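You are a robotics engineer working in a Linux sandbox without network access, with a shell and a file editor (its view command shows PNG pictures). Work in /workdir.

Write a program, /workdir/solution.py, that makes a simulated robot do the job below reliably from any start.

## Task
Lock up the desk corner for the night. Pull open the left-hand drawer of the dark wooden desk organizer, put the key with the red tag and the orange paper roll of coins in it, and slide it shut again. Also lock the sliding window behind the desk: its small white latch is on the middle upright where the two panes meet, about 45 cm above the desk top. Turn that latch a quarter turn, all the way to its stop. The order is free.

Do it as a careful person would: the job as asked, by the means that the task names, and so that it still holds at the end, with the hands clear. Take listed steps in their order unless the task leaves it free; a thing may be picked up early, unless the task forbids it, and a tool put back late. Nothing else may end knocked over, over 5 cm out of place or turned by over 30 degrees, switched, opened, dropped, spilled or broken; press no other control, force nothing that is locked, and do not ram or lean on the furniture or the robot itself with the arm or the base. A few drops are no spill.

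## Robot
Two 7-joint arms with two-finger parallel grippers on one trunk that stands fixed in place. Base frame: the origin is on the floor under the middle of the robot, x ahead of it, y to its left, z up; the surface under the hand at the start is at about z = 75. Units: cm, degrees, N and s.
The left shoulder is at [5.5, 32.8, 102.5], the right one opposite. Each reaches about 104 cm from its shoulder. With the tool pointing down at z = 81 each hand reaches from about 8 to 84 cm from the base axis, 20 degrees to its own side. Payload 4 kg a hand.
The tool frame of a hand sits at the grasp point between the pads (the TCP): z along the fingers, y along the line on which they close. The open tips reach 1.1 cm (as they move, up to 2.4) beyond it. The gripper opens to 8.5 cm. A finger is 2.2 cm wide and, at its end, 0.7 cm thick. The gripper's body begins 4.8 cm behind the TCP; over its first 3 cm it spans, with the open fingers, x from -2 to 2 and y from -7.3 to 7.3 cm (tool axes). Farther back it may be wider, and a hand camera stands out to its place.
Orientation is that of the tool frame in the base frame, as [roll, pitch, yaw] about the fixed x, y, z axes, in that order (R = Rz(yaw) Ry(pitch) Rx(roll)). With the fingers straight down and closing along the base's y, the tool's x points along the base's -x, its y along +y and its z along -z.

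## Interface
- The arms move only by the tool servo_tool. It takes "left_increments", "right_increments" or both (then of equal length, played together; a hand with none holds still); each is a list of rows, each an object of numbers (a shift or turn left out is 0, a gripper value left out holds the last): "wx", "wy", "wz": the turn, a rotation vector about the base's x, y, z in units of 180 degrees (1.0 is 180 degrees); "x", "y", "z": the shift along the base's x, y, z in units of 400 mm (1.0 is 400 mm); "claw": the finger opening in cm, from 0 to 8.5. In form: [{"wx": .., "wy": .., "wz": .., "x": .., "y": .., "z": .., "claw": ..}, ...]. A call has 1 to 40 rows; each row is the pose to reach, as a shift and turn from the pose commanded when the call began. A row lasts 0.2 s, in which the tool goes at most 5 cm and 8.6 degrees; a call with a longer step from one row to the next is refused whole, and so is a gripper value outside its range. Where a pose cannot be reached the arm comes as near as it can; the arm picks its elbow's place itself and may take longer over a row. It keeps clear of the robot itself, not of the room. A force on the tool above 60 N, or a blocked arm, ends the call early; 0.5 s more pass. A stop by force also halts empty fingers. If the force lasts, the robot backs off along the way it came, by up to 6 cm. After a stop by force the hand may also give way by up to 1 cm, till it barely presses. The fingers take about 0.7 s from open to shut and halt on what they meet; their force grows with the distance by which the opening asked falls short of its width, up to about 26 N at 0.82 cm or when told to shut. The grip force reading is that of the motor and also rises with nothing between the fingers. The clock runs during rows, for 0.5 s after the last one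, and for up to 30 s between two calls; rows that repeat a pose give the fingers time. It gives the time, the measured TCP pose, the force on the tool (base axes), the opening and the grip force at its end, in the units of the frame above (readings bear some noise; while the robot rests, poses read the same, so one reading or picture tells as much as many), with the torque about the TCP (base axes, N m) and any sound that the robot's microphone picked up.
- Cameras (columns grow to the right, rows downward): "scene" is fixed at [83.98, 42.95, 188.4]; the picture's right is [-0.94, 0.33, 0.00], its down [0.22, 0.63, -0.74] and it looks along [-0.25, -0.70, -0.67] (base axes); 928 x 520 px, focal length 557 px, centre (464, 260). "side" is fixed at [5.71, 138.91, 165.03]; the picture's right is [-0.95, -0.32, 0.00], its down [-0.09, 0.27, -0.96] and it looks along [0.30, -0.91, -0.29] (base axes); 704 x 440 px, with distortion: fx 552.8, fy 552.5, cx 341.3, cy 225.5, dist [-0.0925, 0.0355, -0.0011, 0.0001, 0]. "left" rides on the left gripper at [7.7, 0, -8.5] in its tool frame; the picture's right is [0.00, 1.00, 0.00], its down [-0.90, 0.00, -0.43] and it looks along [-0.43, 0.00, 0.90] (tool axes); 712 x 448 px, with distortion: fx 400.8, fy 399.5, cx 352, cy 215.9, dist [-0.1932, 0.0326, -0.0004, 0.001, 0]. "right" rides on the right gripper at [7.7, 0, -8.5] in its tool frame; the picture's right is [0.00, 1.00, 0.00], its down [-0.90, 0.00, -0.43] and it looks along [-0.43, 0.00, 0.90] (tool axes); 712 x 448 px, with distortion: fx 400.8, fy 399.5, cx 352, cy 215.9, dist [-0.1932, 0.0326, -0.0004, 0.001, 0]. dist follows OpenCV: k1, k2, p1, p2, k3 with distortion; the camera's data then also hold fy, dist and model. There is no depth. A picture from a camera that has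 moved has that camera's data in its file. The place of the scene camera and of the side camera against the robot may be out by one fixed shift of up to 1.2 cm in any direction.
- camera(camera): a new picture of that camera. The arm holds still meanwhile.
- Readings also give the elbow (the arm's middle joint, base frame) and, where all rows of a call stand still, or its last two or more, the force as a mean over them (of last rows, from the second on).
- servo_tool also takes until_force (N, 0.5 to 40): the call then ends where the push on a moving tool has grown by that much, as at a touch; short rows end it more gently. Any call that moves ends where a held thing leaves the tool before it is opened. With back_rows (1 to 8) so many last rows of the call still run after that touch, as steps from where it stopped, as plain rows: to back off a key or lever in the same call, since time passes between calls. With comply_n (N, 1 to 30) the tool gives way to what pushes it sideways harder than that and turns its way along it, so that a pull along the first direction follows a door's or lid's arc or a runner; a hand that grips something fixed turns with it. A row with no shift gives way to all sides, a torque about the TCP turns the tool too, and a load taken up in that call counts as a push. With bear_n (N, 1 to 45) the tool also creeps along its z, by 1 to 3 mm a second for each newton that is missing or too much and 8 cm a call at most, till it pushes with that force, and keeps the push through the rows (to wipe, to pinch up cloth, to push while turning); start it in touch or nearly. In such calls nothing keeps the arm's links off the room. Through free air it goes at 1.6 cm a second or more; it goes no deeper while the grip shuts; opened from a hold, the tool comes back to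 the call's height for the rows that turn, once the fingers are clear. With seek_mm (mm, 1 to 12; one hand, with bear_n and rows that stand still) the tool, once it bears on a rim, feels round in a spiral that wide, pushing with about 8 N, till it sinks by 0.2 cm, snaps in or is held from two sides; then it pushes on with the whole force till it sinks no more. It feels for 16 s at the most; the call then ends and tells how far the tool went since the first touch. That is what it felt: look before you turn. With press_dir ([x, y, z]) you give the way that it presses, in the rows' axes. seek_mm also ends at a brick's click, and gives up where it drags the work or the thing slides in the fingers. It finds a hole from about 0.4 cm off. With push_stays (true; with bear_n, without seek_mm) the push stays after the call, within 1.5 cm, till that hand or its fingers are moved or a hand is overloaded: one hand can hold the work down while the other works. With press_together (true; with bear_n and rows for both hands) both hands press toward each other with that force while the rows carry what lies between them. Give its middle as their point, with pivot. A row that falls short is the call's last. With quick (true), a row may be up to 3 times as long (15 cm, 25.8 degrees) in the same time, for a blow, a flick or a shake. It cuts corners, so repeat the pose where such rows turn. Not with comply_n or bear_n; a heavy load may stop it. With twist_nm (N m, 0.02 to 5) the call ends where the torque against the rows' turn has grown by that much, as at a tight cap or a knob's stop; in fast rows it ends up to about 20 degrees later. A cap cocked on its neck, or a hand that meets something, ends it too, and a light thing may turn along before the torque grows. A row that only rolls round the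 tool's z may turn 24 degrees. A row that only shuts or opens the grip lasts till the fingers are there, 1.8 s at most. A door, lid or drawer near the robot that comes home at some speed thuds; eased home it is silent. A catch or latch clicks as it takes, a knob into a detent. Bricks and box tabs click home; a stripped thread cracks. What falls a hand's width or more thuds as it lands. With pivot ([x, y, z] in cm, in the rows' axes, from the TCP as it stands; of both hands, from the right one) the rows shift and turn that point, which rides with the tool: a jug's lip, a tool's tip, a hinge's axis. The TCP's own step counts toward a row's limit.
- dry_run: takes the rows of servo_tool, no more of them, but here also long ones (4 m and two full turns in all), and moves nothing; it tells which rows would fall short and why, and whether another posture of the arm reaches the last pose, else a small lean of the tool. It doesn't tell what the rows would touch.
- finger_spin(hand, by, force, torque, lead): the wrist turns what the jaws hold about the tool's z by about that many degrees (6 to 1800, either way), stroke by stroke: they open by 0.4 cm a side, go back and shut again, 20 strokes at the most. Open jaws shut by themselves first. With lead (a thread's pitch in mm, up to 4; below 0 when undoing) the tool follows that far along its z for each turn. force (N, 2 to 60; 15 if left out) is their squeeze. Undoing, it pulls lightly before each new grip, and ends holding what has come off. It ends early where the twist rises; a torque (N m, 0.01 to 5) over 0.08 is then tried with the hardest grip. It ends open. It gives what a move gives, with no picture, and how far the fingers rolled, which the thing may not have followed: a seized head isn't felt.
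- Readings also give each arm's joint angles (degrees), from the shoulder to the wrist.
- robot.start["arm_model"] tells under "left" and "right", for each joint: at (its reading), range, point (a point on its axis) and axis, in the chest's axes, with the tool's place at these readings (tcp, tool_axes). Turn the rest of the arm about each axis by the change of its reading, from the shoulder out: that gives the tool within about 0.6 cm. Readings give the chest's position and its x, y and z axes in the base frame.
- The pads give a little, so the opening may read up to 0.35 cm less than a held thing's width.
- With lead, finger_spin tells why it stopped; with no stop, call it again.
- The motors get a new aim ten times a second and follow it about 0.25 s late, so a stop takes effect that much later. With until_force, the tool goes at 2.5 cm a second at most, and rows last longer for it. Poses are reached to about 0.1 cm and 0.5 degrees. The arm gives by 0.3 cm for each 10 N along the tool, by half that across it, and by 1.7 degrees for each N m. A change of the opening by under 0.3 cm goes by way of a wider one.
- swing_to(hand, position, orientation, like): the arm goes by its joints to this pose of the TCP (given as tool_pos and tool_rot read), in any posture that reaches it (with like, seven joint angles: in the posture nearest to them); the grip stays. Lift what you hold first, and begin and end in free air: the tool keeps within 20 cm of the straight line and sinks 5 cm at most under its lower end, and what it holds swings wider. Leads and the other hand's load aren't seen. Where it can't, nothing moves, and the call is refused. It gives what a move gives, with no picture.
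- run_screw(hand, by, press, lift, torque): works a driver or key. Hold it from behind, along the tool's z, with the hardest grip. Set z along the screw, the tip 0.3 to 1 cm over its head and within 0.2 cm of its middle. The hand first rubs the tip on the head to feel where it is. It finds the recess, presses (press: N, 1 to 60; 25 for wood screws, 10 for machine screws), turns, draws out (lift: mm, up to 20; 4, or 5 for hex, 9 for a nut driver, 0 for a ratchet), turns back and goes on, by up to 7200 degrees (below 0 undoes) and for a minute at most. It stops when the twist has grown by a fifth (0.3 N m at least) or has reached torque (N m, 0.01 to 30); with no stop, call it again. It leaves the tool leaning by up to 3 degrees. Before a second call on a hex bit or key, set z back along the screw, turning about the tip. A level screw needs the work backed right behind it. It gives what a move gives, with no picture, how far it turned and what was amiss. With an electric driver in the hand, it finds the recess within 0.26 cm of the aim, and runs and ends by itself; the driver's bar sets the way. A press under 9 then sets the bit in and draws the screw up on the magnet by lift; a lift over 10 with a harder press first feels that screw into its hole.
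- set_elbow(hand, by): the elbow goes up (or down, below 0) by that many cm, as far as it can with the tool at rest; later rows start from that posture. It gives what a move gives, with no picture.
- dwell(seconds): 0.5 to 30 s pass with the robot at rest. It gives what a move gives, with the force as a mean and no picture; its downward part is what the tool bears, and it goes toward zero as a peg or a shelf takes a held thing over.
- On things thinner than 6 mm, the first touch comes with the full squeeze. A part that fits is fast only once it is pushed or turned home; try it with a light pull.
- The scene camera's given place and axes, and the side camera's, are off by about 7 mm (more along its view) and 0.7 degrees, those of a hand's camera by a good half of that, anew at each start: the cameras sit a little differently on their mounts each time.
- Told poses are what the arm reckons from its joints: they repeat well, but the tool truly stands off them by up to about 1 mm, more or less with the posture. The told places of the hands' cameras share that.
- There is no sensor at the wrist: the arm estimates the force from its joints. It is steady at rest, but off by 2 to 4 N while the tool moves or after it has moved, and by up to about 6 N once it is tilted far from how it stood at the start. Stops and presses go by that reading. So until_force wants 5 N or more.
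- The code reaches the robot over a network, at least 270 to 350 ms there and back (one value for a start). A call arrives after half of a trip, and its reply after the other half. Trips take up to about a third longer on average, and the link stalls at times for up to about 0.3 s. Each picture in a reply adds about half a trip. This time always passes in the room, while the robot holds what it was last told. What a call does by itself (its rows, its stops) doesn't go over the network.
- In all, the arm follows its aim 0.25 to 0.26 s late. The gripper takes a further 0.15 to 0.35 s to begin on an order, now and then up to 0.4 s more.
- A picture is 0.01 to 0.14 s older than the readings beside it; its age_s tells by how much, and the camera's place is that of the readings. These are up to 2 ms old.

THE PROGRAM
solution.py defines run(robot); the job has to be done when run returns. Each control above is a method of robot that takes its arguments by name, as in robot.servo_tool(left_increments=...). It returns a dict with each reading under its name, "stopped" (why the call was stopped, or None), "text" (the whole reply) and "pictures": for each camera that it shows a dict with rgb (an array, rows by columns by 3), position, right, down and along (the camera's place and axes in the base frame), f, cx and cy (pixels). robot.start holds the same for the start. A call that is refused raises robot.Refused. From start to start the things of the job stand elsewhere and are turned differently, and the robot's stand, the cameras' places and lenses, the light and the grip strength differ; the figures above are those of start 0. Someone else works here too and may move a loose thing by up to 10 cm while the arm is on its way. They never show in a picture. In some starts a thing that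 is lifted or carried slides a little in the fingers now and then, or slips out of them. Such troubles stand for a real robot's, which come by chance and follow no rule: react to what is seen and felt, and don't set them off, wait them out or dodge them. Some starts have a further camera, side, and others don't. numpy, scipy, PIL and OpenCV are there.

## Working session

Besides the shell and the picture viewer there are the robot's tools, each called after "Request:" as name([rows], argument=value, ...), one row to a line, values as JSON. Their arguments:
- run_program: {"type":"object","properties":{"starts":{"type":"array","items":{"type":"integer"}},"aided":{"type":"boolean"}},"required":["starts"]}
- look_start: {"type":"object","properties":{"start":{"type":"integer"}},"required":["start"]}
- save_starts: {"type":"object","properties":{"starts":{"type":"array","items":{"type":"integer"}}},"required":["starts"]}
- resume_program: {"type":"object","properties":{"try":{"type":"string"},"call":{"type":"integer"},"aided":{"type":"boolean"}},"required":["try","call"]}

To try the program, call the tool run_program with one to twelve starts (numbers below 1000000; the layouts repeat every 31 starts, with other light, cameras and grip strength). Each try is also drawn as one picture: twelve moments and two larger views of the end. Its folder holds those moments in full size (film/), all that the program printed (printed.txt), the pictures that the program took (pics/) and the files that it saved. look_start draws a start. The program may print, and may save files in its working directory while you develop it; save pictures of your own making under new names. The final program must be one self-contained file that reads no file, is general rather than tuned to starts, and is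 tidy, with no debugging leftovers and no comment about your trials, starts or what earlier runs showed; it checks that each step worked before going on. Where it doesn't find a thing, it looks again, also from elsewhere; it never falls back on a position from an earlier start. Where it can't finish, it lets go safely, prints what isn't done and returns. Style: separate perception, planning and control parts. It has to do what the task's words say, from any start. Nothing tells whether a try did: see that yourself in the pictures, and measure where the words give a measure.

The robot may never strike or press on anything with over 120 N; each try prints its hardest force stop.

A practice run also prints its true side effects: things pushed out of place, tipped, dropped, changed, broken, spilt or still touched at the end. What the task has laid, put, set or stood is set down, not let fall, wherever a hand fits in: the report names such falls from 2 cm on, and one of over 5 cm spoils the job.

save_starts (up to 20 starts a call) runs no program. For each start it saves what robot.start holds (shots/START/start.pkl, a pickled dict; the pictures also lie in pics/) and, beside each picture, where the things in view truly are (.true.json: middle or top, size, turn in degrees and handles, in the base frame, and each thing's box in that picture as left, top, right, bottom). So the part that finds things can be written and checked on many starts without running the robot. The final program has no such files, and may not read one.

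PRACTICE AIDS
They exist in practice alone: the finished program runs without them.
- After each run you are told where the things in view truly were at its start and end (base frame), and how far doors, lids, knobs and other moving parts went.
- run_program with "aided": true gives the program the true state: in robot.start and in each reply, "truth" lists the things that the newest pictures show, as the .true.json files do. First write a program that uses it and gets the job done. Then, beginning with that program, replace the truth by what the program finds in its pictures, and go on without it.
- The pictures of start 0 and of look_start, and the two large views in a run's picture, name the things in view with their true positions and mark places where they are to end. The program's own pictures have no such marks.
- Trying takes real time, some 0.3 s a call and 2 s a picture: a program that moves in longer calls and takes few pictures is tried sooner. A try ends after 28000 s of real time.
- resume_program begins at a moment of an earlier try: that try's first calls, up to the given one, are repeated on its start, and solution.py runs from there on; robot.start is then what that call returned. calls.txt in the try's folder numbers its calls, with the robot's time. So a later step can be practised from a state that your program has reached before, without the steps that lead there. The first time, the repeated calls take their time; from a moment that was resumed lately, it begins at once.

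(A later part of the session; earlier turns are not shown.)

```bash
cd /workdir && cat src/d_plan.py
```

```text
# ======================================================================================
# Planning
# ======================================================================================

Item = namedtuple('Item', 'name find width length slot gap')
ROLL = Item('the roll of coins', find_roll, width=2.4, length=7.1, slot=4.5, gap=0.3)
KEY = Item('the key', find_key, width=2.8, length=9.8, slot=-4.5, gap=0.12)

KNOB_OPENING, FINGER_ROOM = 3.0, 1.6


class Kinematics:
    """One arm's joints. Every method works on many postures at once."""

    def __init__(self, start, hand):
        model = start['arm_model'][hand]
        chest, origin = np.array(start['chest axes']).T, np.array(start['chest position'])
        self.rest, self.limits = np.array(model['at']), np.array(model['range'])
        self.points = np.array(model['point']) @ chest.T + origin
        self.axes = np.array([unit(axis) for axis in model['axis']]) @ chest.T
        self.tcp = chest @ np.array(model['tcp']) + origin
        self.tool = from_angles(start[f'{hand}_tool_rot'])
        self.shoulder, elbow, wrist = self.points[[1, 3, 5]]
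        self.arm_length = np.linalg.norm(elbow - self.shoulder) + np.linalg.norm(wrist - elbow)
        self.hand_length = np.linalg.norm(self.tcp - wrist)

    def forward(self, postures):
        """TCPs, tool orientations, and the joints' places and axes."""
        turned, moved = np.tile(np.eye(3), (len(postures), 1, 1)), np.zeros((len(postures), 3))
        joints, axes = [], []
        for point, axis, angles in zip(self.points, self.axes, np.radians(postures - self.rest).T):
            joints.append(turned @ point + moved)
            axes.append(turned @ axis)
            turned = turned @ Rotation.from_rotvec(angles[:, None] * axis).as_matrix()
            moved = joints[-1] - turned @ point
        return turned @ self.tcp + moved, turned @ self.tool, np.stack(joints, 1), np.stack(axes, 1)

    def approach(self, postures, pose, steps):
        """The postures after some steps towards a pose, and whether they have got there."""
        for step in range(steps + 1):
            tcp, tool, joints, axes = self.forward(postures)
            turn = Rotation.from_matrix(pose.tool @ tool.transpose(0, 2, 1)).as_rotvec()
            error = np.hstack([pose.place - tcp, 30 * turn])
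            if step == steps:
                return postures, np.linalg.norm(error, axis=1) < 0.2
            effect = np.concatenate([np.cross(axes, tcp[:, None] - joints), 30 * axes], 2)
            weights = np.linalg.solve(effect.transpose(0, 2, 1) @ effect + np.eye(6), error[..., None])
            change = np.degrees(effect @ weights)[..., 0]
            postures = postures + change * np.minimum(1, 25 / (np.abs(change).max(1, keepdims=True) + 1e-9))

    def slack(self, postures):
        """Degrees to the nearest joint limit."""
        return np.minimum(postures - self.limits[:, 0], self.limits[:, 1] - postures).min(1)

    def near_enough(self, routes):
        """The routes on which the arm never has to stretch out fully."""
        return [route for route in routes
                if all(np.linalg.norm(place - self.hand_length * tool[:, 2] - self.shoulder) < self.arm_length - 1.2
                       for place, tool in route)]

    def postures_at(self, pose):
        seeds = np.random.default_rng(0).uniform(*self.limits.T, (400, 7))
        postures, there = self.approach(seeds, pose, 40)
        postures = (postures + 180) % 360 - 180
        return postures[there & (self.slack(postures) > 2)]


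def headroom(front, points, radii):
    """How far balls round these points stay above the heights that are known to be free."""
    right, out, height = front.measure(points)
    right, out = right + radii, out - radii
    free = np.select([out < -TOP_DEPTH - 32, (right > LEFT_END + TOP_LENGTH + 16) & (out < 14),
                      out < -TOP_DEPTH - 2, out < 14],
                     [CLEAR_OF_DESK + 60, CLEAR_OF_DESK + 15, CLEAR_OF_DESK, CLEAR_OF_TOP], DESK_HEIGHT + 5)
    return (height - radii - free).min(1)


def follow(kinematics, front, postures, route):
    """For each posture, the least joint slack and the least headroom of the elbow along a route."""
    slack, room = kinematics.slack(postures), np.full(len(postures), np.inf)
    for start, end in zip(route, route[1:]):
        shift, turn = end.place - start.place, turn_between(start.tool, end.tool)
        count = int(max(np.linalg.norm(shift) / 4, np.linalg.norm(turn) / 10)) + 1
        for share in np.arange(1, count + 1) / count:
            pose = Pose(start.place + shift * share, rotation(turn * share) @ start.tool)
            postures, there = kinematics.approach(postures, pose, 3)
            slack = np.minimum(slack, np.where(there, kinematics.slack(postures), -90))
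            joints = kinematics.forward(postures)[2]
            forearm = np.stack([joints[:, 3], (joints[:, 3] + joints[:, 5]) / 2], 1)
            room = np.minimum(room, headroom(front, forearm, np.array([7.0, 6.0])))
    return slack, room


def swing_room(kinematics, front, start, postures):
    """For each posture, how well a swing to it keeps above the desk and near the straight line."""
    first, last = kinematics.forward(start[None])[0], kinematics.forward(postures)[0]
    room = np.full(len(postures), np.inf)
    for share in span(0.05, 0.95, 0.05):
        tcp, tool, joints, _ = kinematics.forward(start + (postures - start) * share)
        parts = np.stack([tcp, tcp - 11 * tool[:, :, 2], joints[:, 5], joints[:, 3]], 1)
        astray = np.linalg.norm(tcp - first - (last - first) * share, axis=1)
        sunk = np.minimum(first[:, 2], last[:, 2]) - tcp[:, 2]
        room = np.minimum.reduce([room, headroom(front, parts, np.array([4.0, 9.0, 6.0, 7.0])),
                                  22 - astray, 7 - sunk])
    return room


def route_in_reach(kinematics, front, posture, pose, routes):
    """The first of the routes that the arm can follow from where it is, or None."""
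    for route in routes:
        slack, room = follow(kinematics, front, posture[None], [pose] + route)
        if slack[0] > 6 and room[0] > 0:
            return route
    return None


def swings_for(kinematics, front, posture, station, routes):
    """Ways to swing to the station and follow one of the routes, best first: (route, pose, posture)."""
    options = []
    for rank, route in enumerate(routes):
        pose = Pose(station, route[0].tool)
        postures = kinematics.postures_at(pose)
        if len(postures):
            slack, room = follow(kinematics, front, postures, [pose] + route)
            score = (3 * np.minimum(slack, 20) + 3 * np.minimum(room, 15) - 5 * rank
                     + 6 * np.minimum(swing_room(kinematics, front, posture, postures), 2)
                     - 0.08 * np.abs(postures - posture).sum(1))
            options += [(score[i], route, pose, postures[i])
                        for i in np.argsort(-score)[:3] if slack[i] > 0 and room[i] > -3]
    return [option[1:] for option in sorted(options, key=lambda option: -option[0])]


def station_for(front, shoulder):
    """A place high before the organizer, as near its left drawer as a hand that points down can get."""
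    right, out, _ = front.measure(shoulder)
    sideways = np.sqrt(max(44 ** 2 - (out - 8) ** 2, 0))
    return front.at(np.clip(4.0, right - sideways, right + sideways), 8, CLEAR_OF_DESK + 2)


def leaning(front, tilt, bank=0.0):
    """Fingers down, tilted towards the organizer and banked to its right; the camera is on the near side."""
    return spin(front.out, bank) @ frame(spin(front.right, tilt) @ -UP, front.out)


def viewpoint(target, tool, distance):
    """The pose from which the hand's camera has the target in the middle of its picture."""
    return Pose(target - tool @ (CAMERA_PLACE + distance * CAMERA_SIGHT), tool)


def knob_pose(front, tool, out, up=0.0):
    """The fingers on both sides of the knob's line, with the corners of the pads this far out."""
    return Pose(front.at(0, out, KNOB_HEIGHT - 0.5 + up) - tool @ [-1.1, 0, 2.4], tool)


def drawer_routes(front, start, end):
    """Ways down to the knob, along with it from one travel to another, and up again; best first."""
    tools = [leaning(front, *lean) for lean in ((20, 0), (20, 10), (20, -10), (30, 0), (17, 16), (17, -16))]
    return [[knob_pose(front, tool, start + 2, 7), knob_pose(front, tool, start + 0.3),
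             knob_pose(front, tool, end + 0.3), knob_pose(front, tool, end + 2, 7)] for tool in tools]


def surface_height(front, travel, points):
    """The height of the desk, the organizer or its open drawer under points."""
    right, out, _ = front.measure(points)
    along = right - LEFT_END
    on_top = (along > 0) & (along < TOP_LENGTH) & (out < TOP_EDGE) & (out > TOP_EDGE - TOP_DEPTH)
    on_rim = on_top & ((along < 1.4) | (along > TOP_LENGTH - 1.4))
    inside = (np.abs(right) < DRAWER_HALF) & (out >= TOP_EDGE) & (out < travel + INSIDE_OUT)
    on_wall = (np.abs(right) < DRAWER_HALF + 1.4) & (out >= TOP_EDGE) & (out < travel + FRONT_OUT)
    behind = (out < TOP_EDGE - TOP_DEPTH - 1) & (along > 0)
    return np.select([on_rim, on_top, inside, on_wall, behind],
                     [RIM_HEIGHT, TOP_HEIGHT, FLOOR_HEIGHT, WALL_HEIGHT, CLEAR_OF_DESK], DESK_HEIGHT)


def hand_outline(opening):
    """The corners of the hand that come nearest to things below it, in the tool's frame."""
    half, tip = opening / 2, tip_reach(opening)
    corners = [(1.1, half, tip), (1.1, half + 0.75, tip), (0.9, half + 1.3, tip - 1.2),
               (1.6, half + 2.2, tip - 4.1), (1.6, half + 3.05, tip - 4.8), (2.0, 6.9, -7.0)]
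    corners += [(-x, y, z) for x, y, z in corners] + [(10.0, 2.1, -8.0), (-6.5, 3.0, -8.0), (8.0, 4.6, -14.0)]
    return np.vstack([corners, np.array(corners) * [1, -1, 1]])


def astride(axis, side, lean):
    """Fingers down on both sides of a level axis. The camera is on one side of them, and the wrist leans along it."""
    return frame(spin(np.cross(UP, axis), lean) @ -UP, side * axis)


def holding_pose(item, spot, tool):
    """The hand round an item whose underside is at this spot."""
    return Pose(spot + UP * (item.gap + 1.1 * abs(tool[2, 0])) - tool[:, 2] * tip_reach(item.width), tool)


def way_in(item, front, travel, carry, side, way, lean):
    """Poses behind the drawer's mouth, over it, and on down to its floor; None if the hand would lean inwards.

    The roll goes in lengthwise. The key is longer than the mouth is deep: it goes in crosswise and
    is turned inside, so that one of its ends comes to lie under the top."""
    wall = travel + INSIDE_OUT
    mouth = (TOP_EDGE + wall) / 2
    if item is ROLL:
        if way * lean < 0:
            return None
        steps = [(-4.5, carry, 0), (mouth, carry, 0), (mouth, FLOOR_HEIGHT, 0)]
        axis = way * front.out
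    else:
        turn = -90 * way if lean > 0 else 90 * way
        end = wall - 0.8 - (KEY_BLADE if lean > 0 else KEY_RING)
        steps = [(-4.5, carry, 0), (mouth + 0.3, carry, 0), (mouth + 0.3, FLOOR_HEIGHT + 3.9, 0),
                 (min(end + 1.4, mouth), FLOOR_HEIGHT + 3.9, turn / 2), (end, FLOOR_HEIGHT + 3.6, turn),
                 (end, FLOOR_HEIGHT, turn)]
        axis = way * front.right
    return [holding_pose(item, front.at(item.slot, out, height), astride(spin(UP, angle) @ axis, side, lean))
            for out, height, angle in steps]


def stow_routes(item, sighting, front, travel, lift):
    """Ways to take an item and lay it in the drawer, best first.

    A route is: above the item, at it, lifted, and then its way in. The hand leans where it must to reach."""
    spot = sighting.middle * [1, 1, 0] + UP * sighting.ground
    carry = TOP_HEIGHT + lift
    options = []
    for side, way, lean in product((1, -1), (1, -1), (0, 14, -14, 21, -21, 28, -28)):
        tool = astride(sighting.axis, side, lean)
        grasp = holding_pose(item, spot, tool)
        corners = grasp.place + hand_outline(item.width + FINGER_ROOM) @ tool.T
        rest = way_in(item, front, travel, carry, side, way, lean)
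        if rest and (surface_height(front, travel, corners) < corners[:, 2]).all():
            above = Pose(grasp.place + UP * (max(TOP_HEIGHT - sighting.ground, 0) + 5), tool)
            route = [above, grasp, holding_pose(item, spot * [1, 1, 0] + UP * carry, tool)] + rest
            cost = (np.linalg.norm(turn_between(tool, rest[0].tool)) + 6 * abs(lean)
                    - 30 * (tool[:, 0] + rest[-1].tool[:, 0]) @ front.out)
            options.append((cost, route))
    return [route for _, route in sorted(options, key=lambda option: option[0])]


def latch_pose(latch, out, angle=0.0):
    """The fingers round the paddle, their tips this far before the upright, turned with it by an angle."""
    tool = spin(latch.out, angle) @ frame(-latch.out, latch.right)
    return Pose(latch.origin + latch.out * (out + tip_reach(1.0)) - 0.5 * tool[:, 0], tool)


def latch_route(latch):
    """A view from straight before the latch, then round it, onto it, and through its turn."""
    return [Pose(latch.origin + latch.out * 9 - UP * 1.0, frame(-latch.out, UP)), latch_pose(latch, 6.0),
            latch_pose(latch, 0.0), latch_pose(latch, 1.0, 100.0)]
```

```bash
cd /workdir && cat src/e_ctl.py; cat dev/debug.py
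```

```text
# ======================================================================================
# Control
# ======================================================================================

class Trouble(Exception):
    """A step did not work."""


class Arm:
    """One arm, with its readings and its camera."""

    def __init__(self, robot, hand):
        self.robot, self.hand, self.reply = robot, hand, robot.start
        self.kinematics = Kinematics(robot.start, hand)
        self.home = (self.pose, self.posture)
        self.held = None
        self.samples = [robot.start['pictures'][hand]]
        self.shift = self.calibration()

    def read(self, name):
        return np.array(self.reply[f'{self.hand}_{name}'], float)

    @property
    def pose(self):
        return Pose(self.read('tool_pos'), from_angles(self.read('tool_rot')))

    @property
    def posture(self):
        return self.read('joint angles')

    @property
    def opening(self):
        return float(self.read('grip_width'))

    def calibration(self):
        return camera_shift(self.samples, *self.home[0], float(self.robot.start[f'{self.hand}_grip_width']))

    def look(self, calibrate=False):
        """A new view. With `calibrate`, its open fingers also serve to place the camera more exactly."""
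        picture = self.robot.camera(camera=self.hand)['pictures'][self.hand]
        if calibrate and self.opening > OPEN - 0.1:
            self.samples.append(picture)
            self.shift = self.calibration()
        view = View(picture, self.shift)
        view.hide_fingers(*self.pose, self.opening)
        return view

    def play(self, shift=(0, 0, 0), turn=(0, 0, 0), step=3.5, turn_step=7.0, claw=None, **options):
        """An even move from where the hand is. Tells whether something stopped it."""
        count = int(np.ceil(max(np.linalg.norm(shift) / step, np.linalg.norm(turn) / turn_step, 1)))
        count = min(count, 40)
        goal = np.concatenate([np.divide(shift, 40), np.divide(turn, 180)])
        rows = [dict(zip(('x', 'y', 'z', 'wx', 'wy', 'wz'), (goal * (row + 1) / count).tolist()))
                for row in range(count)]
        if claw is not None:
            rows[0]['claw'] = float(claw)
        try:
            self.reply = self.robot.servo_tool(**{f'{self.hand}_increments': rows}, **options)
        except self.robot.Refused as refusal:
            raise Trouble(f'a move was refused: {refusal}') from None
        if self.held and self.opening < 0.5 * self.held.width:
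            name, self.held = self.held.name, None
            raise Trouble(f'{name} slipped out of the fingers')
        return bool(self.reply['stopped'])

    def off(self, pose):
        return pose.place - self.pose.place, turn_between(self.pose.tool, pose.tool)

    def go(self, pose, claw=None, step=3.5, within=0.4):
        """A move through free air."""
        for _ in range(3):
            if self.play(*self.off(pose), step=step, claw=claw):
                raise Trouble(f'the arm was stopped: {self.reply["stopped"]}')
            distance, angle = map(np.linalg.norm, self.off(pose))
            if distance < within and angle < 1.5:
                return
        if distance > 2 * within or angle > 3:
            raise Trouble('a pose is out of reach')

    def feel(self, pose, force=7.0, step=0.4, expect=0.0):
        """A slow move that ends at a touch. Tells how far short of the pose it ended, or None without a touch.

        The force reading drifts, so a touch counts only within `expect` of the pose or if it comes twice."""
        short = np.inf
        for _ in range(5):
            if not self.play(*self.off(pose), step=step, turn_step=4.0, until_force=force):
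                return None
            before, short = short, np.linalg.norm(self.off(pose)[0])
            if short < expect or before - short < 0.25:
                break
        return short

    def grip(self, opening, **options):
        self.play(claw=opening, **options)

    def swing(self, pose, posture):
        """Tells whether the arm could swing to the pose."""
        try:
            self.reply = self.robot.swing_to(hand=self.hand, position=pose.place.tolist(),
                                             orientation=to_angles(pose.tool).tolist(), like=posture.tolist())
        except self.robot.Refused:
            return False
        if self.reply['stopped']:
            raise Trouble(f'the arm was stopped: {self.reply["stopped"]}')
        return True

    def withdraw(self, front):
        """Straight up from the organizer, then towards the station as far as the arm gets."""
        place, tool = self.pose
        if place[2] < CLEAR_OF_TOP + 3:
            self.go(Pose(place * [1, 1, 0] + UP * (CLEAR_OF_TOP + 3), tool), within=2.0)
        if place[2] < CLEAR_OF_DESK:
            self.play(station_for(front, self.kinematics.shoulder) - self.pose.place)

    def prepare(self, front, routes, station=None):
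        """Picks one of the routes, and first swings to another posture if none can be followed from this one."""
        routes = self.kinematics.near_enough(routes)[:6]
        route = route_in_reach(self.kinematics, front, self.posture, self.pose, routes)
        if route is not None:
            return route
        self.withdraw(front)
        station = station_for(front, self.kinematics.shoulder) if station is None else station
        for route, pose, posture in swings_for(self.kinematics, front, self.posture, station, routes)[:6]:
            if self.swing(pose, posture):
                return route
        raise Trouble('the arm has no way to get there')


class Organizer:
    """The work at the desk organizer."""

    def __init__(self, robot):
        self.robot = robot
        self.arm = self.front = None
        self.travel = 0.0

    def start_views(self):
        start, views = self.robot.start, []
        for name, picture in start['pictures'].items():
            views.append(View(picture))
            if name in ('left', 'right'):
                views[-1].hide_fingers(np.array(start[f'{name}_tool_pos']), from_angles(start[f'{name}_tool_rot']),
                                       start[f'{name}_grip_width'])
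        return views

    def locate(self, crew):
        """Finds the left drawer: roughly in all cameras, then from above, then from close before it."""
        views = self.start_views()
        for attempt in range(4):
            guesses = organizer_guesses(views)
            guess = guesses[max(attempt - 1, 0) % len(guesses)]
            self.arm = arm = crew.nearest(guess, guess.origin)
            above = Pose(station_for(guess, arm.kinematics.shoulder), leaning(guess, 10))
            before = viewpoint(guess.at(2, 0, KNOB_HEIGHT), leaning(guess, 15), 27)
            routes = [[above, before] + route for route in drawer_routes(guess, 0.0, DRAWER_TRAVEL)]
            try:
                arm.prepare(guess, routes)
            except Trouble:
                continue
            arm.go(above, claw=OPEN, within=2.0)
            views.append(arm.look(calibrate=True))
            front = square_up(views[-1], guess)
            if front is None:
                continue
            arm.go(viewpoint(front.at(2, 0, KNOB_HEIGHT), leaning(front, 15), 27), within=1.0)
            views.append(arm.look(calibrate=True))
            self.front = find_knob(views[-1], square_up(views[-1], front) or front, 8.0)
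            if self.front is not None:
                return
            arm.withdraw(guess)
        raise Trouble('the organizer was not found')

    def see_knob(self, tool, travel):
        """The knob as seen from just above it, with the drawer about this far out."""
        for up, reach in ((7.0, 2.0), (10.0, 4.0)):
            self.arm.go(knob_pose(self.front, tool, travel + 2, up), claw=OPEN, within=1.0)
            knob = find_knob(self.arm.look(), Face(self.front.at(0, travel, KNOB_HEIGHT), self.front.out), reach)
            if knob is not None:
                return knob
        raise Trouble('the knob is not to be seen')

    def reach_front(self, tool):
        """Brings the fingers down on both sides of the knob, just before the drawer's front."""
        self.arm.go(knob_pose(self.front, tool, self.travel + 1.0, 3.0), claw=KNOB_OPENING, step=2.0)
        if self.arm.feel(knob_pose(self.front, tool, self.travel + 0.3), force=10) is not None:
            raise Trouble('something is in the way of the knob')

    def leave_front(self, tool):
        self.arm.grip(KNOB_OPENING)
        self.arm.go(knob_pose(self.front, tool, self.travel + 0.8, 3.0), step=1.0, within=1.0)

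    def open(self):
        arm = self.arm
        tool = arm.prepare(self.front, drawer_routes(self.front, self.travel, DRAWER_TRAVEL))[0].tool
        if self.travel < 0.5:
            self.front, self.travel = self.see_knob(tool, 0.0), 0.0
        front = self.front
        self.reach_front(tool)
        if self.travel == 0.0:
            if arm.feel(knob_pose(front, tool, FRONT_OUT - 1.0), force=6, step=0.15, expect=1.6) is None:
                raise Trouble("the drawer's front was not felt")
            arm.play(front.out * 0.25)
        else:
            arm.go(knob_pose(front, tool, self.travel + FRONT_OUT + 0.2), step=0.5)
        arm.grip(0.0, comply_n=6)
        if 0.7 < arm.opening < 1.7:
            start = arm.pose.place
            arm.play(front.out * (DRAWER_TRAVEL - 0.15 - self.travel), step=0.5, until_force=22)
            self.travel += (arm.pose.place - start) @ front.out
        self.leave_front(tool)
        self.travel = front.measure(self.see_knob(tool, self.travel).origin)[1]
        if self.travel < DRAWER_TRAVEL - 0.7:
            raise Trouble('the drawer did not come out')

    def shut(self):
        arm, front = self.arm, self.front
        tool = arm.prepare(front, drawer_routes(front, self.travel, 0.0))[0].tool
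        arm.go(knob_pose(front, tool, self.travel + 2, 7.0))
        self.reach_front(tool)
        short = None
        if self.travel > 1.5:
            short = arm.feel(knob_pose(front, tool, FRONT_OUT + 1.2), force=16, step=0.5)
        if short is None:
            arm.feel(knob_pose(front, tool, FRONT_OUT - 0.6), force=9, step=0.1, expect=0.62)
        self.travel = max((arm.pose.place - knob_pose(front, tool, FRONT_OUT).place) @ front.out, 0.0)
        self.leave_front(tool)
        self.travel = front.measure(self.see_knob(tool, self.travel).origin)[1]
        if self.travel > 0.25:
            raise Trouble('the drawer did not go home')

    def sight(self, item, view):
        """The item on the organizer, in its drawer or on the desk about it, or None."""
        front = self.front
        for ground in (TOP_HEIGHT, FLOOR_HEIGHT, DESK_HEIGHT):
            for sighting in item.find(view, front.at(8, -2, ground), 38):
                rim = view.slide(sighting.middle, UP * max(sighting.middle[2], WALL_HEIGHT + 0.5), UP)
                under = surface_height(front, self.travel, rim)
                if abs(under - ground) < 0.8 or (ground, under) == (FLOOR_HEIGHT, WALL_HEIGHT):
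                    return sighting
        return None

    def search(self, item):
        """Looks for the item from one place after another."""
        for right, out, tilt, distance in ((2, -9, 5, 29), (0, 1, 12, 28), (12, -9, 0, 29), (-8, -8, 15, 29),
                                           (8, -3, 10, 38)):
            pose = viewpoint(self.front.at(right, out, TOP_HEIGHT), leaning(self.front, tilt), distance)
            turned = [Pose(pose.place, spin(UP, angle) @ pose.tool) for angle in (0, 45, -45)]
            try:
                pose, = self.arm.prepare(self.front, [[option] for option in turned])
                self.arm.go(pose, claw=OPEN, within=2.0)
            except Trouble:
                continue
            sighting = self.sight(item, self.arm.look())
            if sighting is not None:
                return sighting
        raise Trouble(f'{item.name} is not to be seen')

    def in_fingers(self, item):
        """Where the held item's middle is along the fingers' width, or None if it can't be made out."""
        place, tool = self.arm.pose
        under = place - holding_pose(item, np.zeros(3), tool).place
        for sighting in item.find(self.arm.look(), under, 7):
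            if abs((sighting.middle - under) @ tool[:, 1]) < 0.8:
                return (sighting.middle - under) @ level(tool[:, 0])
        return None

    def take(self, item, sighting, lift):
        """Grips the item where it lies now, and gives the route on which it goes into the drawer."""
        arm, opening = self.arm, item.width + FINGER_ROOM
        for _ in range(5):
            routes = stow_routes(item, sighting, self.front, self.travel, lift)
            if not routes:
                raise Trouble(f'the hand does not fit round {item.name}')
            route = arm.prepare(self.front, routes)
            if np.linalg.norm(arm.off(route[0])[0]) < 1.0 and np.linalg.norm(arm.off(route[0])[1]) < 10:
                break
            arm.go(route[0], claw=OPEN, step=2.5)
            sighting = self.sight(item, arm.look())
            if sighting is None or sighting.ground == FLOOR_HEIGHT:
                raise Trouble(f'{item.name} is no longer where it was')
        grasp = route[1]
        arm.go(Pose(grasp.place + UP * 3.2, grasp.tool), claw=opening, step=1.0, within=0.15)
        down = grasp.place - UP * (item.gap + 0.7)
        short = arm.feel(Pose(down, grasp.tool), force=6, step=0.2, expect=1.0)
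        if short is None or short > 1.0:
            raise Trouble(f'the fingers did not come down beside {item.name}')
        arm.play(UP * (item.gap + 0.1 + tip_reach(item.width) - tip_reach(opening)))
        arm.grip(0.0)
        offset = self.in_fingers(item) if abs(arm.opening - item.width) < 0.6 else np.inf
        if offset is not None and abs(offset) > 1.0:
            arm.grip(opening)
            raise Trouble(f'the fingers missed the middle of {item.name}')
        arm.held = item
        return route

    def lay_in(self, item, route):
        arm = self.arm
        arm.go(route[2], step=0.8)
        arm.go(route[3], step=1.5)
        offset = self.in_fingers(item) or 0.0
        route = [Pose(place - offset * level(tool[:, 0]), tool) for place, tool in route[4:]]
        arm.go(route[0], step=1.5, within=0.2)
        for pose in route[1:-1]:
            if arm.feel(pose, force=8) is not None:
                raise Trouble(f'{item.name} caught on the drawer')
        floor = Pose(route[-1].place - UP * 0.7, route[-1].tool)
        short = arm.feel(floor, force=6, step=0.25, expect=1.4)
        if short is None or short > 3.0:
            raise Trouble(f'{item.name} did not come down on the floor of the drawer')
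        arm.held = None
        arm.grip(item.width + 1.2)
        arm.go(Pose(floor.place + UP * 14, floor.tool), step=1.5, within=1.0)

    def stow(self, item, lift):
        """Puts the item in the drawer and sees that it lies there."""
        for _ in range(6):
            sighting = self.search(item)
            if sighting.ground == FLOOR_HEIGHT:
                return
            try:
                self.lay_in(item, self.take(item, sighting, lift))
            except Trouble as trouble:
                print(f'Trying again: {trouble}.')
                self.let_go()
        if self.search(item).ground != FLOOR_HEIGHT:
            raise Trouble(f'{item.name} would not go in')

    def let_go(self):
        """Sets down what the hand holds, and lifts the hand clear."""
        arm = self.arm
        try:
            if arm.held:
                arm.feel(Pose(arm.pose.place - UP * 12, arm.pose.tool), force=6, step=0.3)
                arm.held, opening = None, arm.opening + 1.2
                arm.grip(opening)
        except Trouble as trouble:
            print(f'While setting it down: {trouble}.')
        arm.held = None
        arm.play(UP * max(TOP_HEIGHT + 9 - arm.pose.place[2], 0.0), step=0.5, until_force=20)


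class Window:
    """The work at the window's latch."""

    def __init__(self, crew, front):
        self.front = front
        self.arm = crew.nearest(front, front.at(LEFT_END + TOP_LENGTH / 2, -50, LATCH_HEIGHT))
        self.latch = None

    def overview(self, right, out):
        return Pose(self.front.at(right, out, LATCH_HEIGHT + 5), frame(-self.front.out, UP))

    def locate(self):
        """Finds the upright from two places, then the latch on it from closer by."""
        arm, front = self.arm, self.front
        for middle in (16.0, 30.0, 2.0):
            first, second = self.overview(middle - 8, -24), self.overview(middle + 8, -24)
            ahead = Face(front.at(middle + 8, -60, LATCH_HEIGHT), front.out)
            arm.withdraw(front)
            arm.prepare(front, [[first, second] + latch_route(ahead)], first.place)
            views = []
            for pose in (first, second):
                arm.go(pose, claw=OPEN, within=2.0)
                views.append(arm.look())
            upright = find_upright(views, Face(front.at(middle, -24, LATCH_HEIGHT), front.out))
            if upright is None:
                continue
            arm.go(Pose(upright.at(0, 22, LATCH_HEIGHT + 3), first.tool), within=1.0)
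            view = arm.look()
            upright = centre_on_upright(view, square_to_rail(view, upright))
            self.latch = upright and find_paddle(view, upright, 9.0)
            if self.latch is not None:
                return
        raise Trouble('the open latch was not found')

    def lock(self):
        arm, latch = self.arm, self.latch
        route = latch_route(latch)
        arm.prepare(self.front, [route], latch.at(0, 34, latch.origin[2] + 3))
        arm.go(route[0], claw=OPEN)
        latch = centre_on_upright(arm.look(), latch)
        if latch is None:
            raise Trouble('the upright is not to be seen')
        arm.go(latch_pose(latch, 6.0), claw=KNOB_OPENING, step=2.0, within=0.15)
        self.latch = latch = find_paddle(arm.look(), latch, 1.5)
        if latch is None:
            raise Trouble('the latch is not to be seen')
        arm.go(latch_pose(latch, 4.0), step=1.0, within=0.12)
        short = arm.feel(latch_pose(latch, -1.5), force=6, step=0.2, expect=2.2)
        if short is None or short > 2.9:
            raise Trouble('the fingers did not get round the latch')
        arm.play(latch.out * 1.1, step=0.6)
        arm.grip(0.0, comply_n=6)
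        if not 0.6 < arm.opening < 1.5:
            raise Trouble('the fingers missed the latch')
        stopped = self.turn()
        self.let_go()
        arm.go(route[0], claw=OPEN, within=1.0)
        if not stopped or find_paddle(arm.look(), latch, 1.5) is not None:
            raise Trouble('the latch did not reach its stop')

    def turn(self):
        """Turns the paddle downwards till its stop begins to prise the fingers apart; tells whether it did."""
        arm, out = self.arm, self.latch.out
        width, start = arm.opening, arm.pose.tool
        for angle in [21.0] * 4 + [2.5] * 9:
            arm.play(turn=out * angle, turn_step=3.5, pivot=(0.5 * arm.pose.tool[:, 0]).tolist())
            if arm.opening > width + 0.12:
                return turn_between(start, arm.pose.tool) @ out > 80
        return False

    def let_go(self):
        """Opens the fingers and draws them back from the window."""
        arm = self.arm
        arm.grip(max(arm.opening, KNOB_OPENING))
        if self.latch is not None:
            arm.play(self.latch.out * max(9.0 - self.latch.measure(arm.pose.place)[1], 0.0), step=1.0)


class Crew:
    """Both arms. One works at a time while the other waits where it began."""

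    def __init__(self, robot):
        self.arms = [Arm(robot, hand) for hand in ('right', 'left')]
        self.busy = None

    def nearest(self, front, place):
        arm = min(self.arms, key=lambda arm: np.linalg.norm(arm.kinematics.shoulder - place))
        if self.busy not in (None, arm):
            self.busy.withdraw(front)
            self.busy.swing(*self.busy.home)
        self.busy = arm
        return arm


def attempt(step, recover, times):
    """Runs a step till it works; gives None then, and otherwise what went wrong the last time."""
    problem = None
    for _ in range(times):
        try:
            step()
            return None
        except Trouble as trouble:
            problem = str(trouble)
            print(f'A step failed: {problem}.')
        try:
            recover()
        except Trouble as trouble:
            return f'{problem}, and then {trouble}'
    return problem


def run(robot):
    crew, organizer, undone = Crew(robot), Organizer(robot), {}

    def done(name, step, recover, times=3):
        problem = attempt(step, recover, times)
        if problem:
            undone[name] = problem
        return not problem

    if done('nothing is done', lambda: organizer.locate(crew), lambda: None, 2):
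        if done('the drawer is not opened, and nothing is put in it', organizer.open, organizer.let_go):
            roll_in = done(f'{ROLL.name} is not in the drawer', lambda: organizer.stow(ROLL, 1.8), organizer.let_go, 2)
            done(f'{KEY.name} is not in the drawer', lambda: organizer.stow(KEY, 1.5 if roll_in else 3.2),
                 organizer.let_go, 2)
        if organizer.travel > 0.25:
            done('the drawer is not shut', organizer.shut, organizer.let_go)
        window = Window(crew, organizer.front)
        done('the window is not locked', lambda: (window.locate(), window.lock()), window.let_go)
    for name, problem in undone.items():
        print(f'Not finished: {name} ({problem}).')
    if not undone:
        print('The key and the coins are in the shut drawer, and the window is locked.')


# ---- development only ----
import sys as _sys, traceback as _tb
np.set_printoptions(precision=2, suppress=True, linewidth=220)
_run = run
class _Spy:
    def __init__(s, robot):
        s._r = robot; s.start = robot.start; s.Refused = robot.Refused; s.n = 0; s.T = {}
        s.note(robot.start)
    def note(s, reply):
        t = reply.get('truth') or []
        for x in (t['things'] if isinstance(t, dict) else t):
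            if 'centre' in x: s.T[x['name']] = x
    def __getattr__(s, name):
        def call(**kw):
            who = [f.name for f in _tb.extract_stack()[:-1] if f.name not in ('play', '<lambda>', 'attempt', 'done', 'run', '<module>', '_run_code', '_run_module_as_main', '_i', '_s')][-3:]
            try: r = getattr(s._r, name)(**kw)
            except s.Refused as e:
                print('REFUSED', name, who, e); raise
            s.n += 1; s.note(r)
            h = kw.get('hand') or kw.get('camera') or ('left' if 'left_increments' in kw else 'right')
            if name == 'camera': print(s.n, 'PIC', h, '/'.join(who)); return r
            p = np.array(r[h + '_tool_pos']); d = _spy.front
            loc = np.array(d.measure(p)) if d else p
            extra = [l for l in r['text'].split('\n') if 'heard' in l or 'out of reach' in l]
            print(s.n, name[:5], '/'.join(who), f"t{r['clock']:.0f}", h[0], loc, 'w', r[h + '_grip_width'], 'F', r[h + '_wrist_force'], 'q', np.round(r[h + '_joint angles']).astype(int), 'ez', round(r[h + '_elbow'][2]), (r['stopped'] or '')[:170].replace('the force on the tool changed by as much as was asked; the commanded pose now lies on the row\'s line, as far along as the tool got', 'TOUCH'), *extra)
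            return r
        return call
def _ang(a, b): return round(float(np.degrees(np.arctan2(np.cross(a, b)[2], a @ b))), 2)
def _wrap(name, ref):
    f = globals()[name]
    def g(*a, **k):
        r = f(*a, **k); F = ref()
        print('   ', name, None if r is None else ((np.array(F.measure(r.origin)), _ang(F.out, r.out)) if F else (r.origin, r.out)))
        if name == 'find_knob' and r is not None and _spy.front is None: _spy.front = r
        return r
    globals()[name] = g
def _dr():
    d = _spy.T.get('stamp drawer'); return d and Face(d['handles'][0], d['axis'])
def _la():
    d = _spy.T.get('window latch'); return d and Face(np.array(d['pivot']) + 1.45 * unit(d['axis']), -np.array(d['axis']))
for _n in ('square_up', 'find_knob'): _wrap(_n, _dr)
for _n in ('find_upright', 'square_to_rail', 'centre_on_upright', 'find_paddle'): _wrap(_n, _la)
_sight, _inf = Organizer.sight, Organizer.in_fingers
def _s(self, item, view):
    r = _sight(self, item, view); t = _spy.T.get('coin roll' if item is ROLL else 'ignition key')
    print('    sight', item.name, r and (np.array(self.front.measure(r.middle)), _ang(self.front.right, r.axis)), '| true', t and (np.array(self.front.measure(np.array(t['centre']))), _ang(self.front.right, heading(t['yaw'] - (90 if item is KEY else 0))), t['tilt']))
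    return r
def _i(self, item, *a):
    r = _inf(self, item, *a); t = _spy.T.get('coin roll' if item is ROLL else 'ignition key'); p, R = self.arm.pose
    print('    in_fingers', r, '| true', t and ((np.array(t['centre']) - p) @ R, t['tilt'])); return r
Organizer.sight, Organizer.in_fingers = _s, _i
def run(robot):
    global _spy
    _spy = _Spy(robot); _spy.front = _dr()
    _run(_spy)
```

```bash
cd /workdir && ls runs runs/*011* | head -60; cat dev/data.py dev/t_det.py dev/t_key.py tmp/l.py
```

```text
runs:
002_start0
003_start0
004_start0
005_start0
006_start0
009_start1
010_start1
011_start1
011_start2
011_start3
011_start4
012_start4
013_start4
014_start4
015_start4
016_start4

runs/011_start1:
calls.txt
film
film.png
pics
printed.txt
solution.py

runs/011_start2:
calls.txt
film
film.png
pics
printed.txt
solution.py

runs/011_start3:
calls.txt
film
film.png
pics
printed.txt
solution.py

runs/011_start4:
calls.txt
film
film.png
pics
printed.txt
solution.py
import json,glob,pickle,os,cv2,numpy as np
def starts(): return sorted(int(d) for d in os.listdir('shots'))
def truth(i):
    T={}
    for f in glob.glob(f'shots/{i}/pics/*.true.json'):
        for t in json.load(open(f))['things']: T[t['name']]=t
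    return T
def start(i): return pickle.load(open(f'shots/{i}/start.pkl','rb'))
def load(f):
    d=json.load(open(f[:-4]+'.json')); d['rgb']=cv2.imread(f)[...,::-1].copy(); return d
import sys,time; sys.path.insert(0,'.'); sys.path.insert(0,'dev')
from data import *; from mont import mont
for f in ('a_head','a2_dims','b_view','c_org'): exec(open(f'src/{f}.py').read())
np.set_printoptions(precision=2,suppress=True,linewidth=200)
def ang(a,b): return np.degrees(np.arctan2(np.cross(a,b)[2],a@b))
for i in starts():
    s=start(i); T=truth(i); p=s['pictures']['right']; tcp=np.array(s['right_tool_pos']); R=from_angles(s['right_tool_rot'])
    v=View(p,camera_shift([p],tcp,R,8.5)[0]); v.hide_fingers(tcp,R,8.5)
    d=T['stamp drawer']; F=Face(d['handles'][0],d['axis']); line=f'{i:3d}'; t0=time.time()
    t=T['coin roll']; a=heading(t['yaw'])
    for g in find_roll(v,F.at(5,-5,84),30):
        e=g.middle-t['centre']; line+=f' roll {e@a:.2f} {e@np.cross(UP,a):.2f} {(ang(a,g.axis)+90)%180-90:.1f}'
    t=T['ignition key']; a=heading(t['yaw']-90)
    for g in find_key(v,F.at(5,-5,84),30):
        e=g.middle-t['centre']; line+=f' | key {e@a:.2f} {e@np.cross(UP,a):.2f} {ang(a,g.axis):.1f}'
    print(line,f'   [{time.time()-t0:.2f}]')
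T=truth(0); d=T['stamp drawer']; F=Face(d['handles'][0],d['axis']); L=T['window latch']; W=Face(L['pivot'],-np.array(L['axis']))
V=lambda r,k: View(load(f'runs/{r:03d}_start0/pics/{k:03d}_right.png'),[.356,-.312,.06])
G=Face(F.at(1.5,-1,78.9),spin(UP,5)@F.out)
def show(f,F): return None if f is None else (np.array(F.measure(f.origin)),round(ang(F.out,f.out),2))
for r,k in ((2,2),(2,7),(3,5),(3,8),(3,10),(3,15)):
    v=V(r,k); g=square_up(v,G); print(r,k,np.array(F.measure(v.place)),show(g,F),show(find_knob(v,g or G,5),F))
B=Face(F.at(16,-20,120),F.out)
for ks in ((20,32),(20,22),(20,30)):
    u=find_upright([V(3,k) for k in ks],B); print(ks,show(u,W))
U=Face(W.at(.4,-.7,120),F.out)
for k in (20,22,24,27,30,32):
    v=V(3,k); u=square_to_rail(v,U); c=centre_on_upright(v,Face(U.origin,W.out)); print(k,np.array(W.measure(v.place)),show(u,W),show(c,W),show(find_paddle(v,Face(W.at(0,-1.45,120),W.out),8),W))
import sys,time; sys.path.insert(0,'.'); sys.path.insert(0,'dev')
from data import *
for f in ('a_head','a2_dims','b_view','c_org','d_plan'): exec(open(f'src/{f}.py').read())
np.set_printoptions(precision=2,suppress=True,linewidth=200)
for i in (1,2,3,4):
    s=start(i); T=truth(i); d=T['stamp drawer']; F=Face(d['handles'][0],d['axis']); K=Kinematics(s,'right')
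    k=T['ignition key']; sg=Sighting(F.at(-9.44,-7.35,84.4),F.right,84.0)
    routes=K.near_enough(stow_routes(KEY,sg,F,10.9,1.5))
    print(i,'shoulder',np.array(F.measure(K.shoulder)),len(routes))
    q=np.array([-141,-48,-118,55,-41,95,142.])
    fr=lambda v: np.array([v@F.right,v@F.out,v[2]])
    for r in routes[:4]:
        print('  route cam grasp',fr(r[1].tool[:,0]),'z',fr(r[1].tool[:,2]),'entry',fr(r[3].tool[:,0]),'last',fr(r[-1].tool[:,0]),fr(r[-1].tool[:,2]))
        P=K.postures_at(r[0])
        if len(P):
            sl,ro=follow(K,F,P,r); j=np.argsort(-sl)[:3]; print('     ',sl[j],ro[j],P[j[0]].round())
            if i==1:
                t,R,_,_=K.forward(q[None]); print('      from search',follow(K,F,q[None],[Pose(t[0],R[0])]+r))
        # clearance
        worst=9
        for a,b in zip(r[3:],r[4:]):
            for sh in np.linspace(0,1,11):
                pl=a.place+(b.place-a.place)*sh; tl=rotation(turn_between(a.tool,b.tool)*sh)@a.tool
                O=hand_outline(2.8)[:15]
                H=hand_outline(2.8); n=len(H)//2
                pts=[]
                for off in (0,6,n,n+6):
                    for u in range(5):
                        pts+= [H[off+u]+(H[off+u+1]-H[off+u])*w for w in np.linspace(0,1,12)]
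                pts=pl+np.array(pts)@tl.T; rr,oo,zz=F.measure(pts)
                c1=np.maximum(oo-TOP_EDGE,zz-TOP_HEIGHT).min(); c2=np.maximum(8.1-oo,zz-WALL_HEIGHT).min()
                worst=min(worst,c1,c2)
        print('      clearance',round(worst,2))
import sys,time; sys.path.insert(0,'.'); sys.path.insert(0,'dev')
from data import *
for f in ('a_head','a2_dims','b_view','c_org','d_plan'): exec(open(f'src/{f}.py').read())
np.set_printoptions(precision=0,suppress=True,linewidth=200)
def parts(K,front,start,postures):
    first, last = K.forward(start[None])[0], K.forward(postures)[0]
    R=[]
    for share in span(0.05, 0.95, 0.05):
        tcp, tool, joints, _ = K.forward(start + (postures - start) * share)
        p = np.stack([tcp, tcp - 11 * tool[:, :, 2], joints[:, 5], joints[:, 3]], 1)
        R.append([headroom(front, p, np.array([4.0, 9.0, 6.0, 7.0])),np.linalg.norm(tcp - first - (last - first) * share, axis=1),np.minimum(first[:, 2], last[:, 2]) - tcp[:, 2]])
    R=np.array(R); return np.stack([R[:,0].min(0),R[:,1].max(0),R[:,2].max(0)],1)
for i,q in ((2,[-103,-26,-102,78,-10,83,129]),(1,[-101,-31,-91,78,-18,84,138]),(4,[83,19,75,82,-2,81,124])):
  q=np.array(q,float)
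  s=start(i); T=truth(i); d=T['stamp drawer']; F=Face(d['handles'][0],d['axis']); K=Kinematics(s,'right')
  ov=lambda r,o: Pose(F.at(r,o,125),frame(-F.out,UP))
  L=Face(F.at(24,-60,120),F.out); route=[ov(8,-24),ov(24,-24)]+latch_route(L)
  for st in (route[0].place,F.at(14,-10,128)):
    pose=Pose(st,route[0].tool); P=K.postures_at(pose); sl,ro=follow(K,F,P,[pose]+route); pr=parts(K,F,q,P)
    score = (3 * np.minimum(sl, 20) + 3 * np.minimum(ro, 15) + 6 * np.minimum(swing_room(K, F, q, P), 2)- 0.08 * np.abs(P - q).sum(1))
    print(i,len(P))
    for j in np.argsort(-score)[:4]: print('  ',P[j],round(sl[j]),round(ro[j]),pr[j],round(score[j]))
    print('  feasible:')
    for j in [j for j in np.argsort(-score) if sl[j]>15 and ro[j]>3][:4]: print('  ',P[j],round(sl[j]),round(ro[j]),pr[j],round(score[j]))
```

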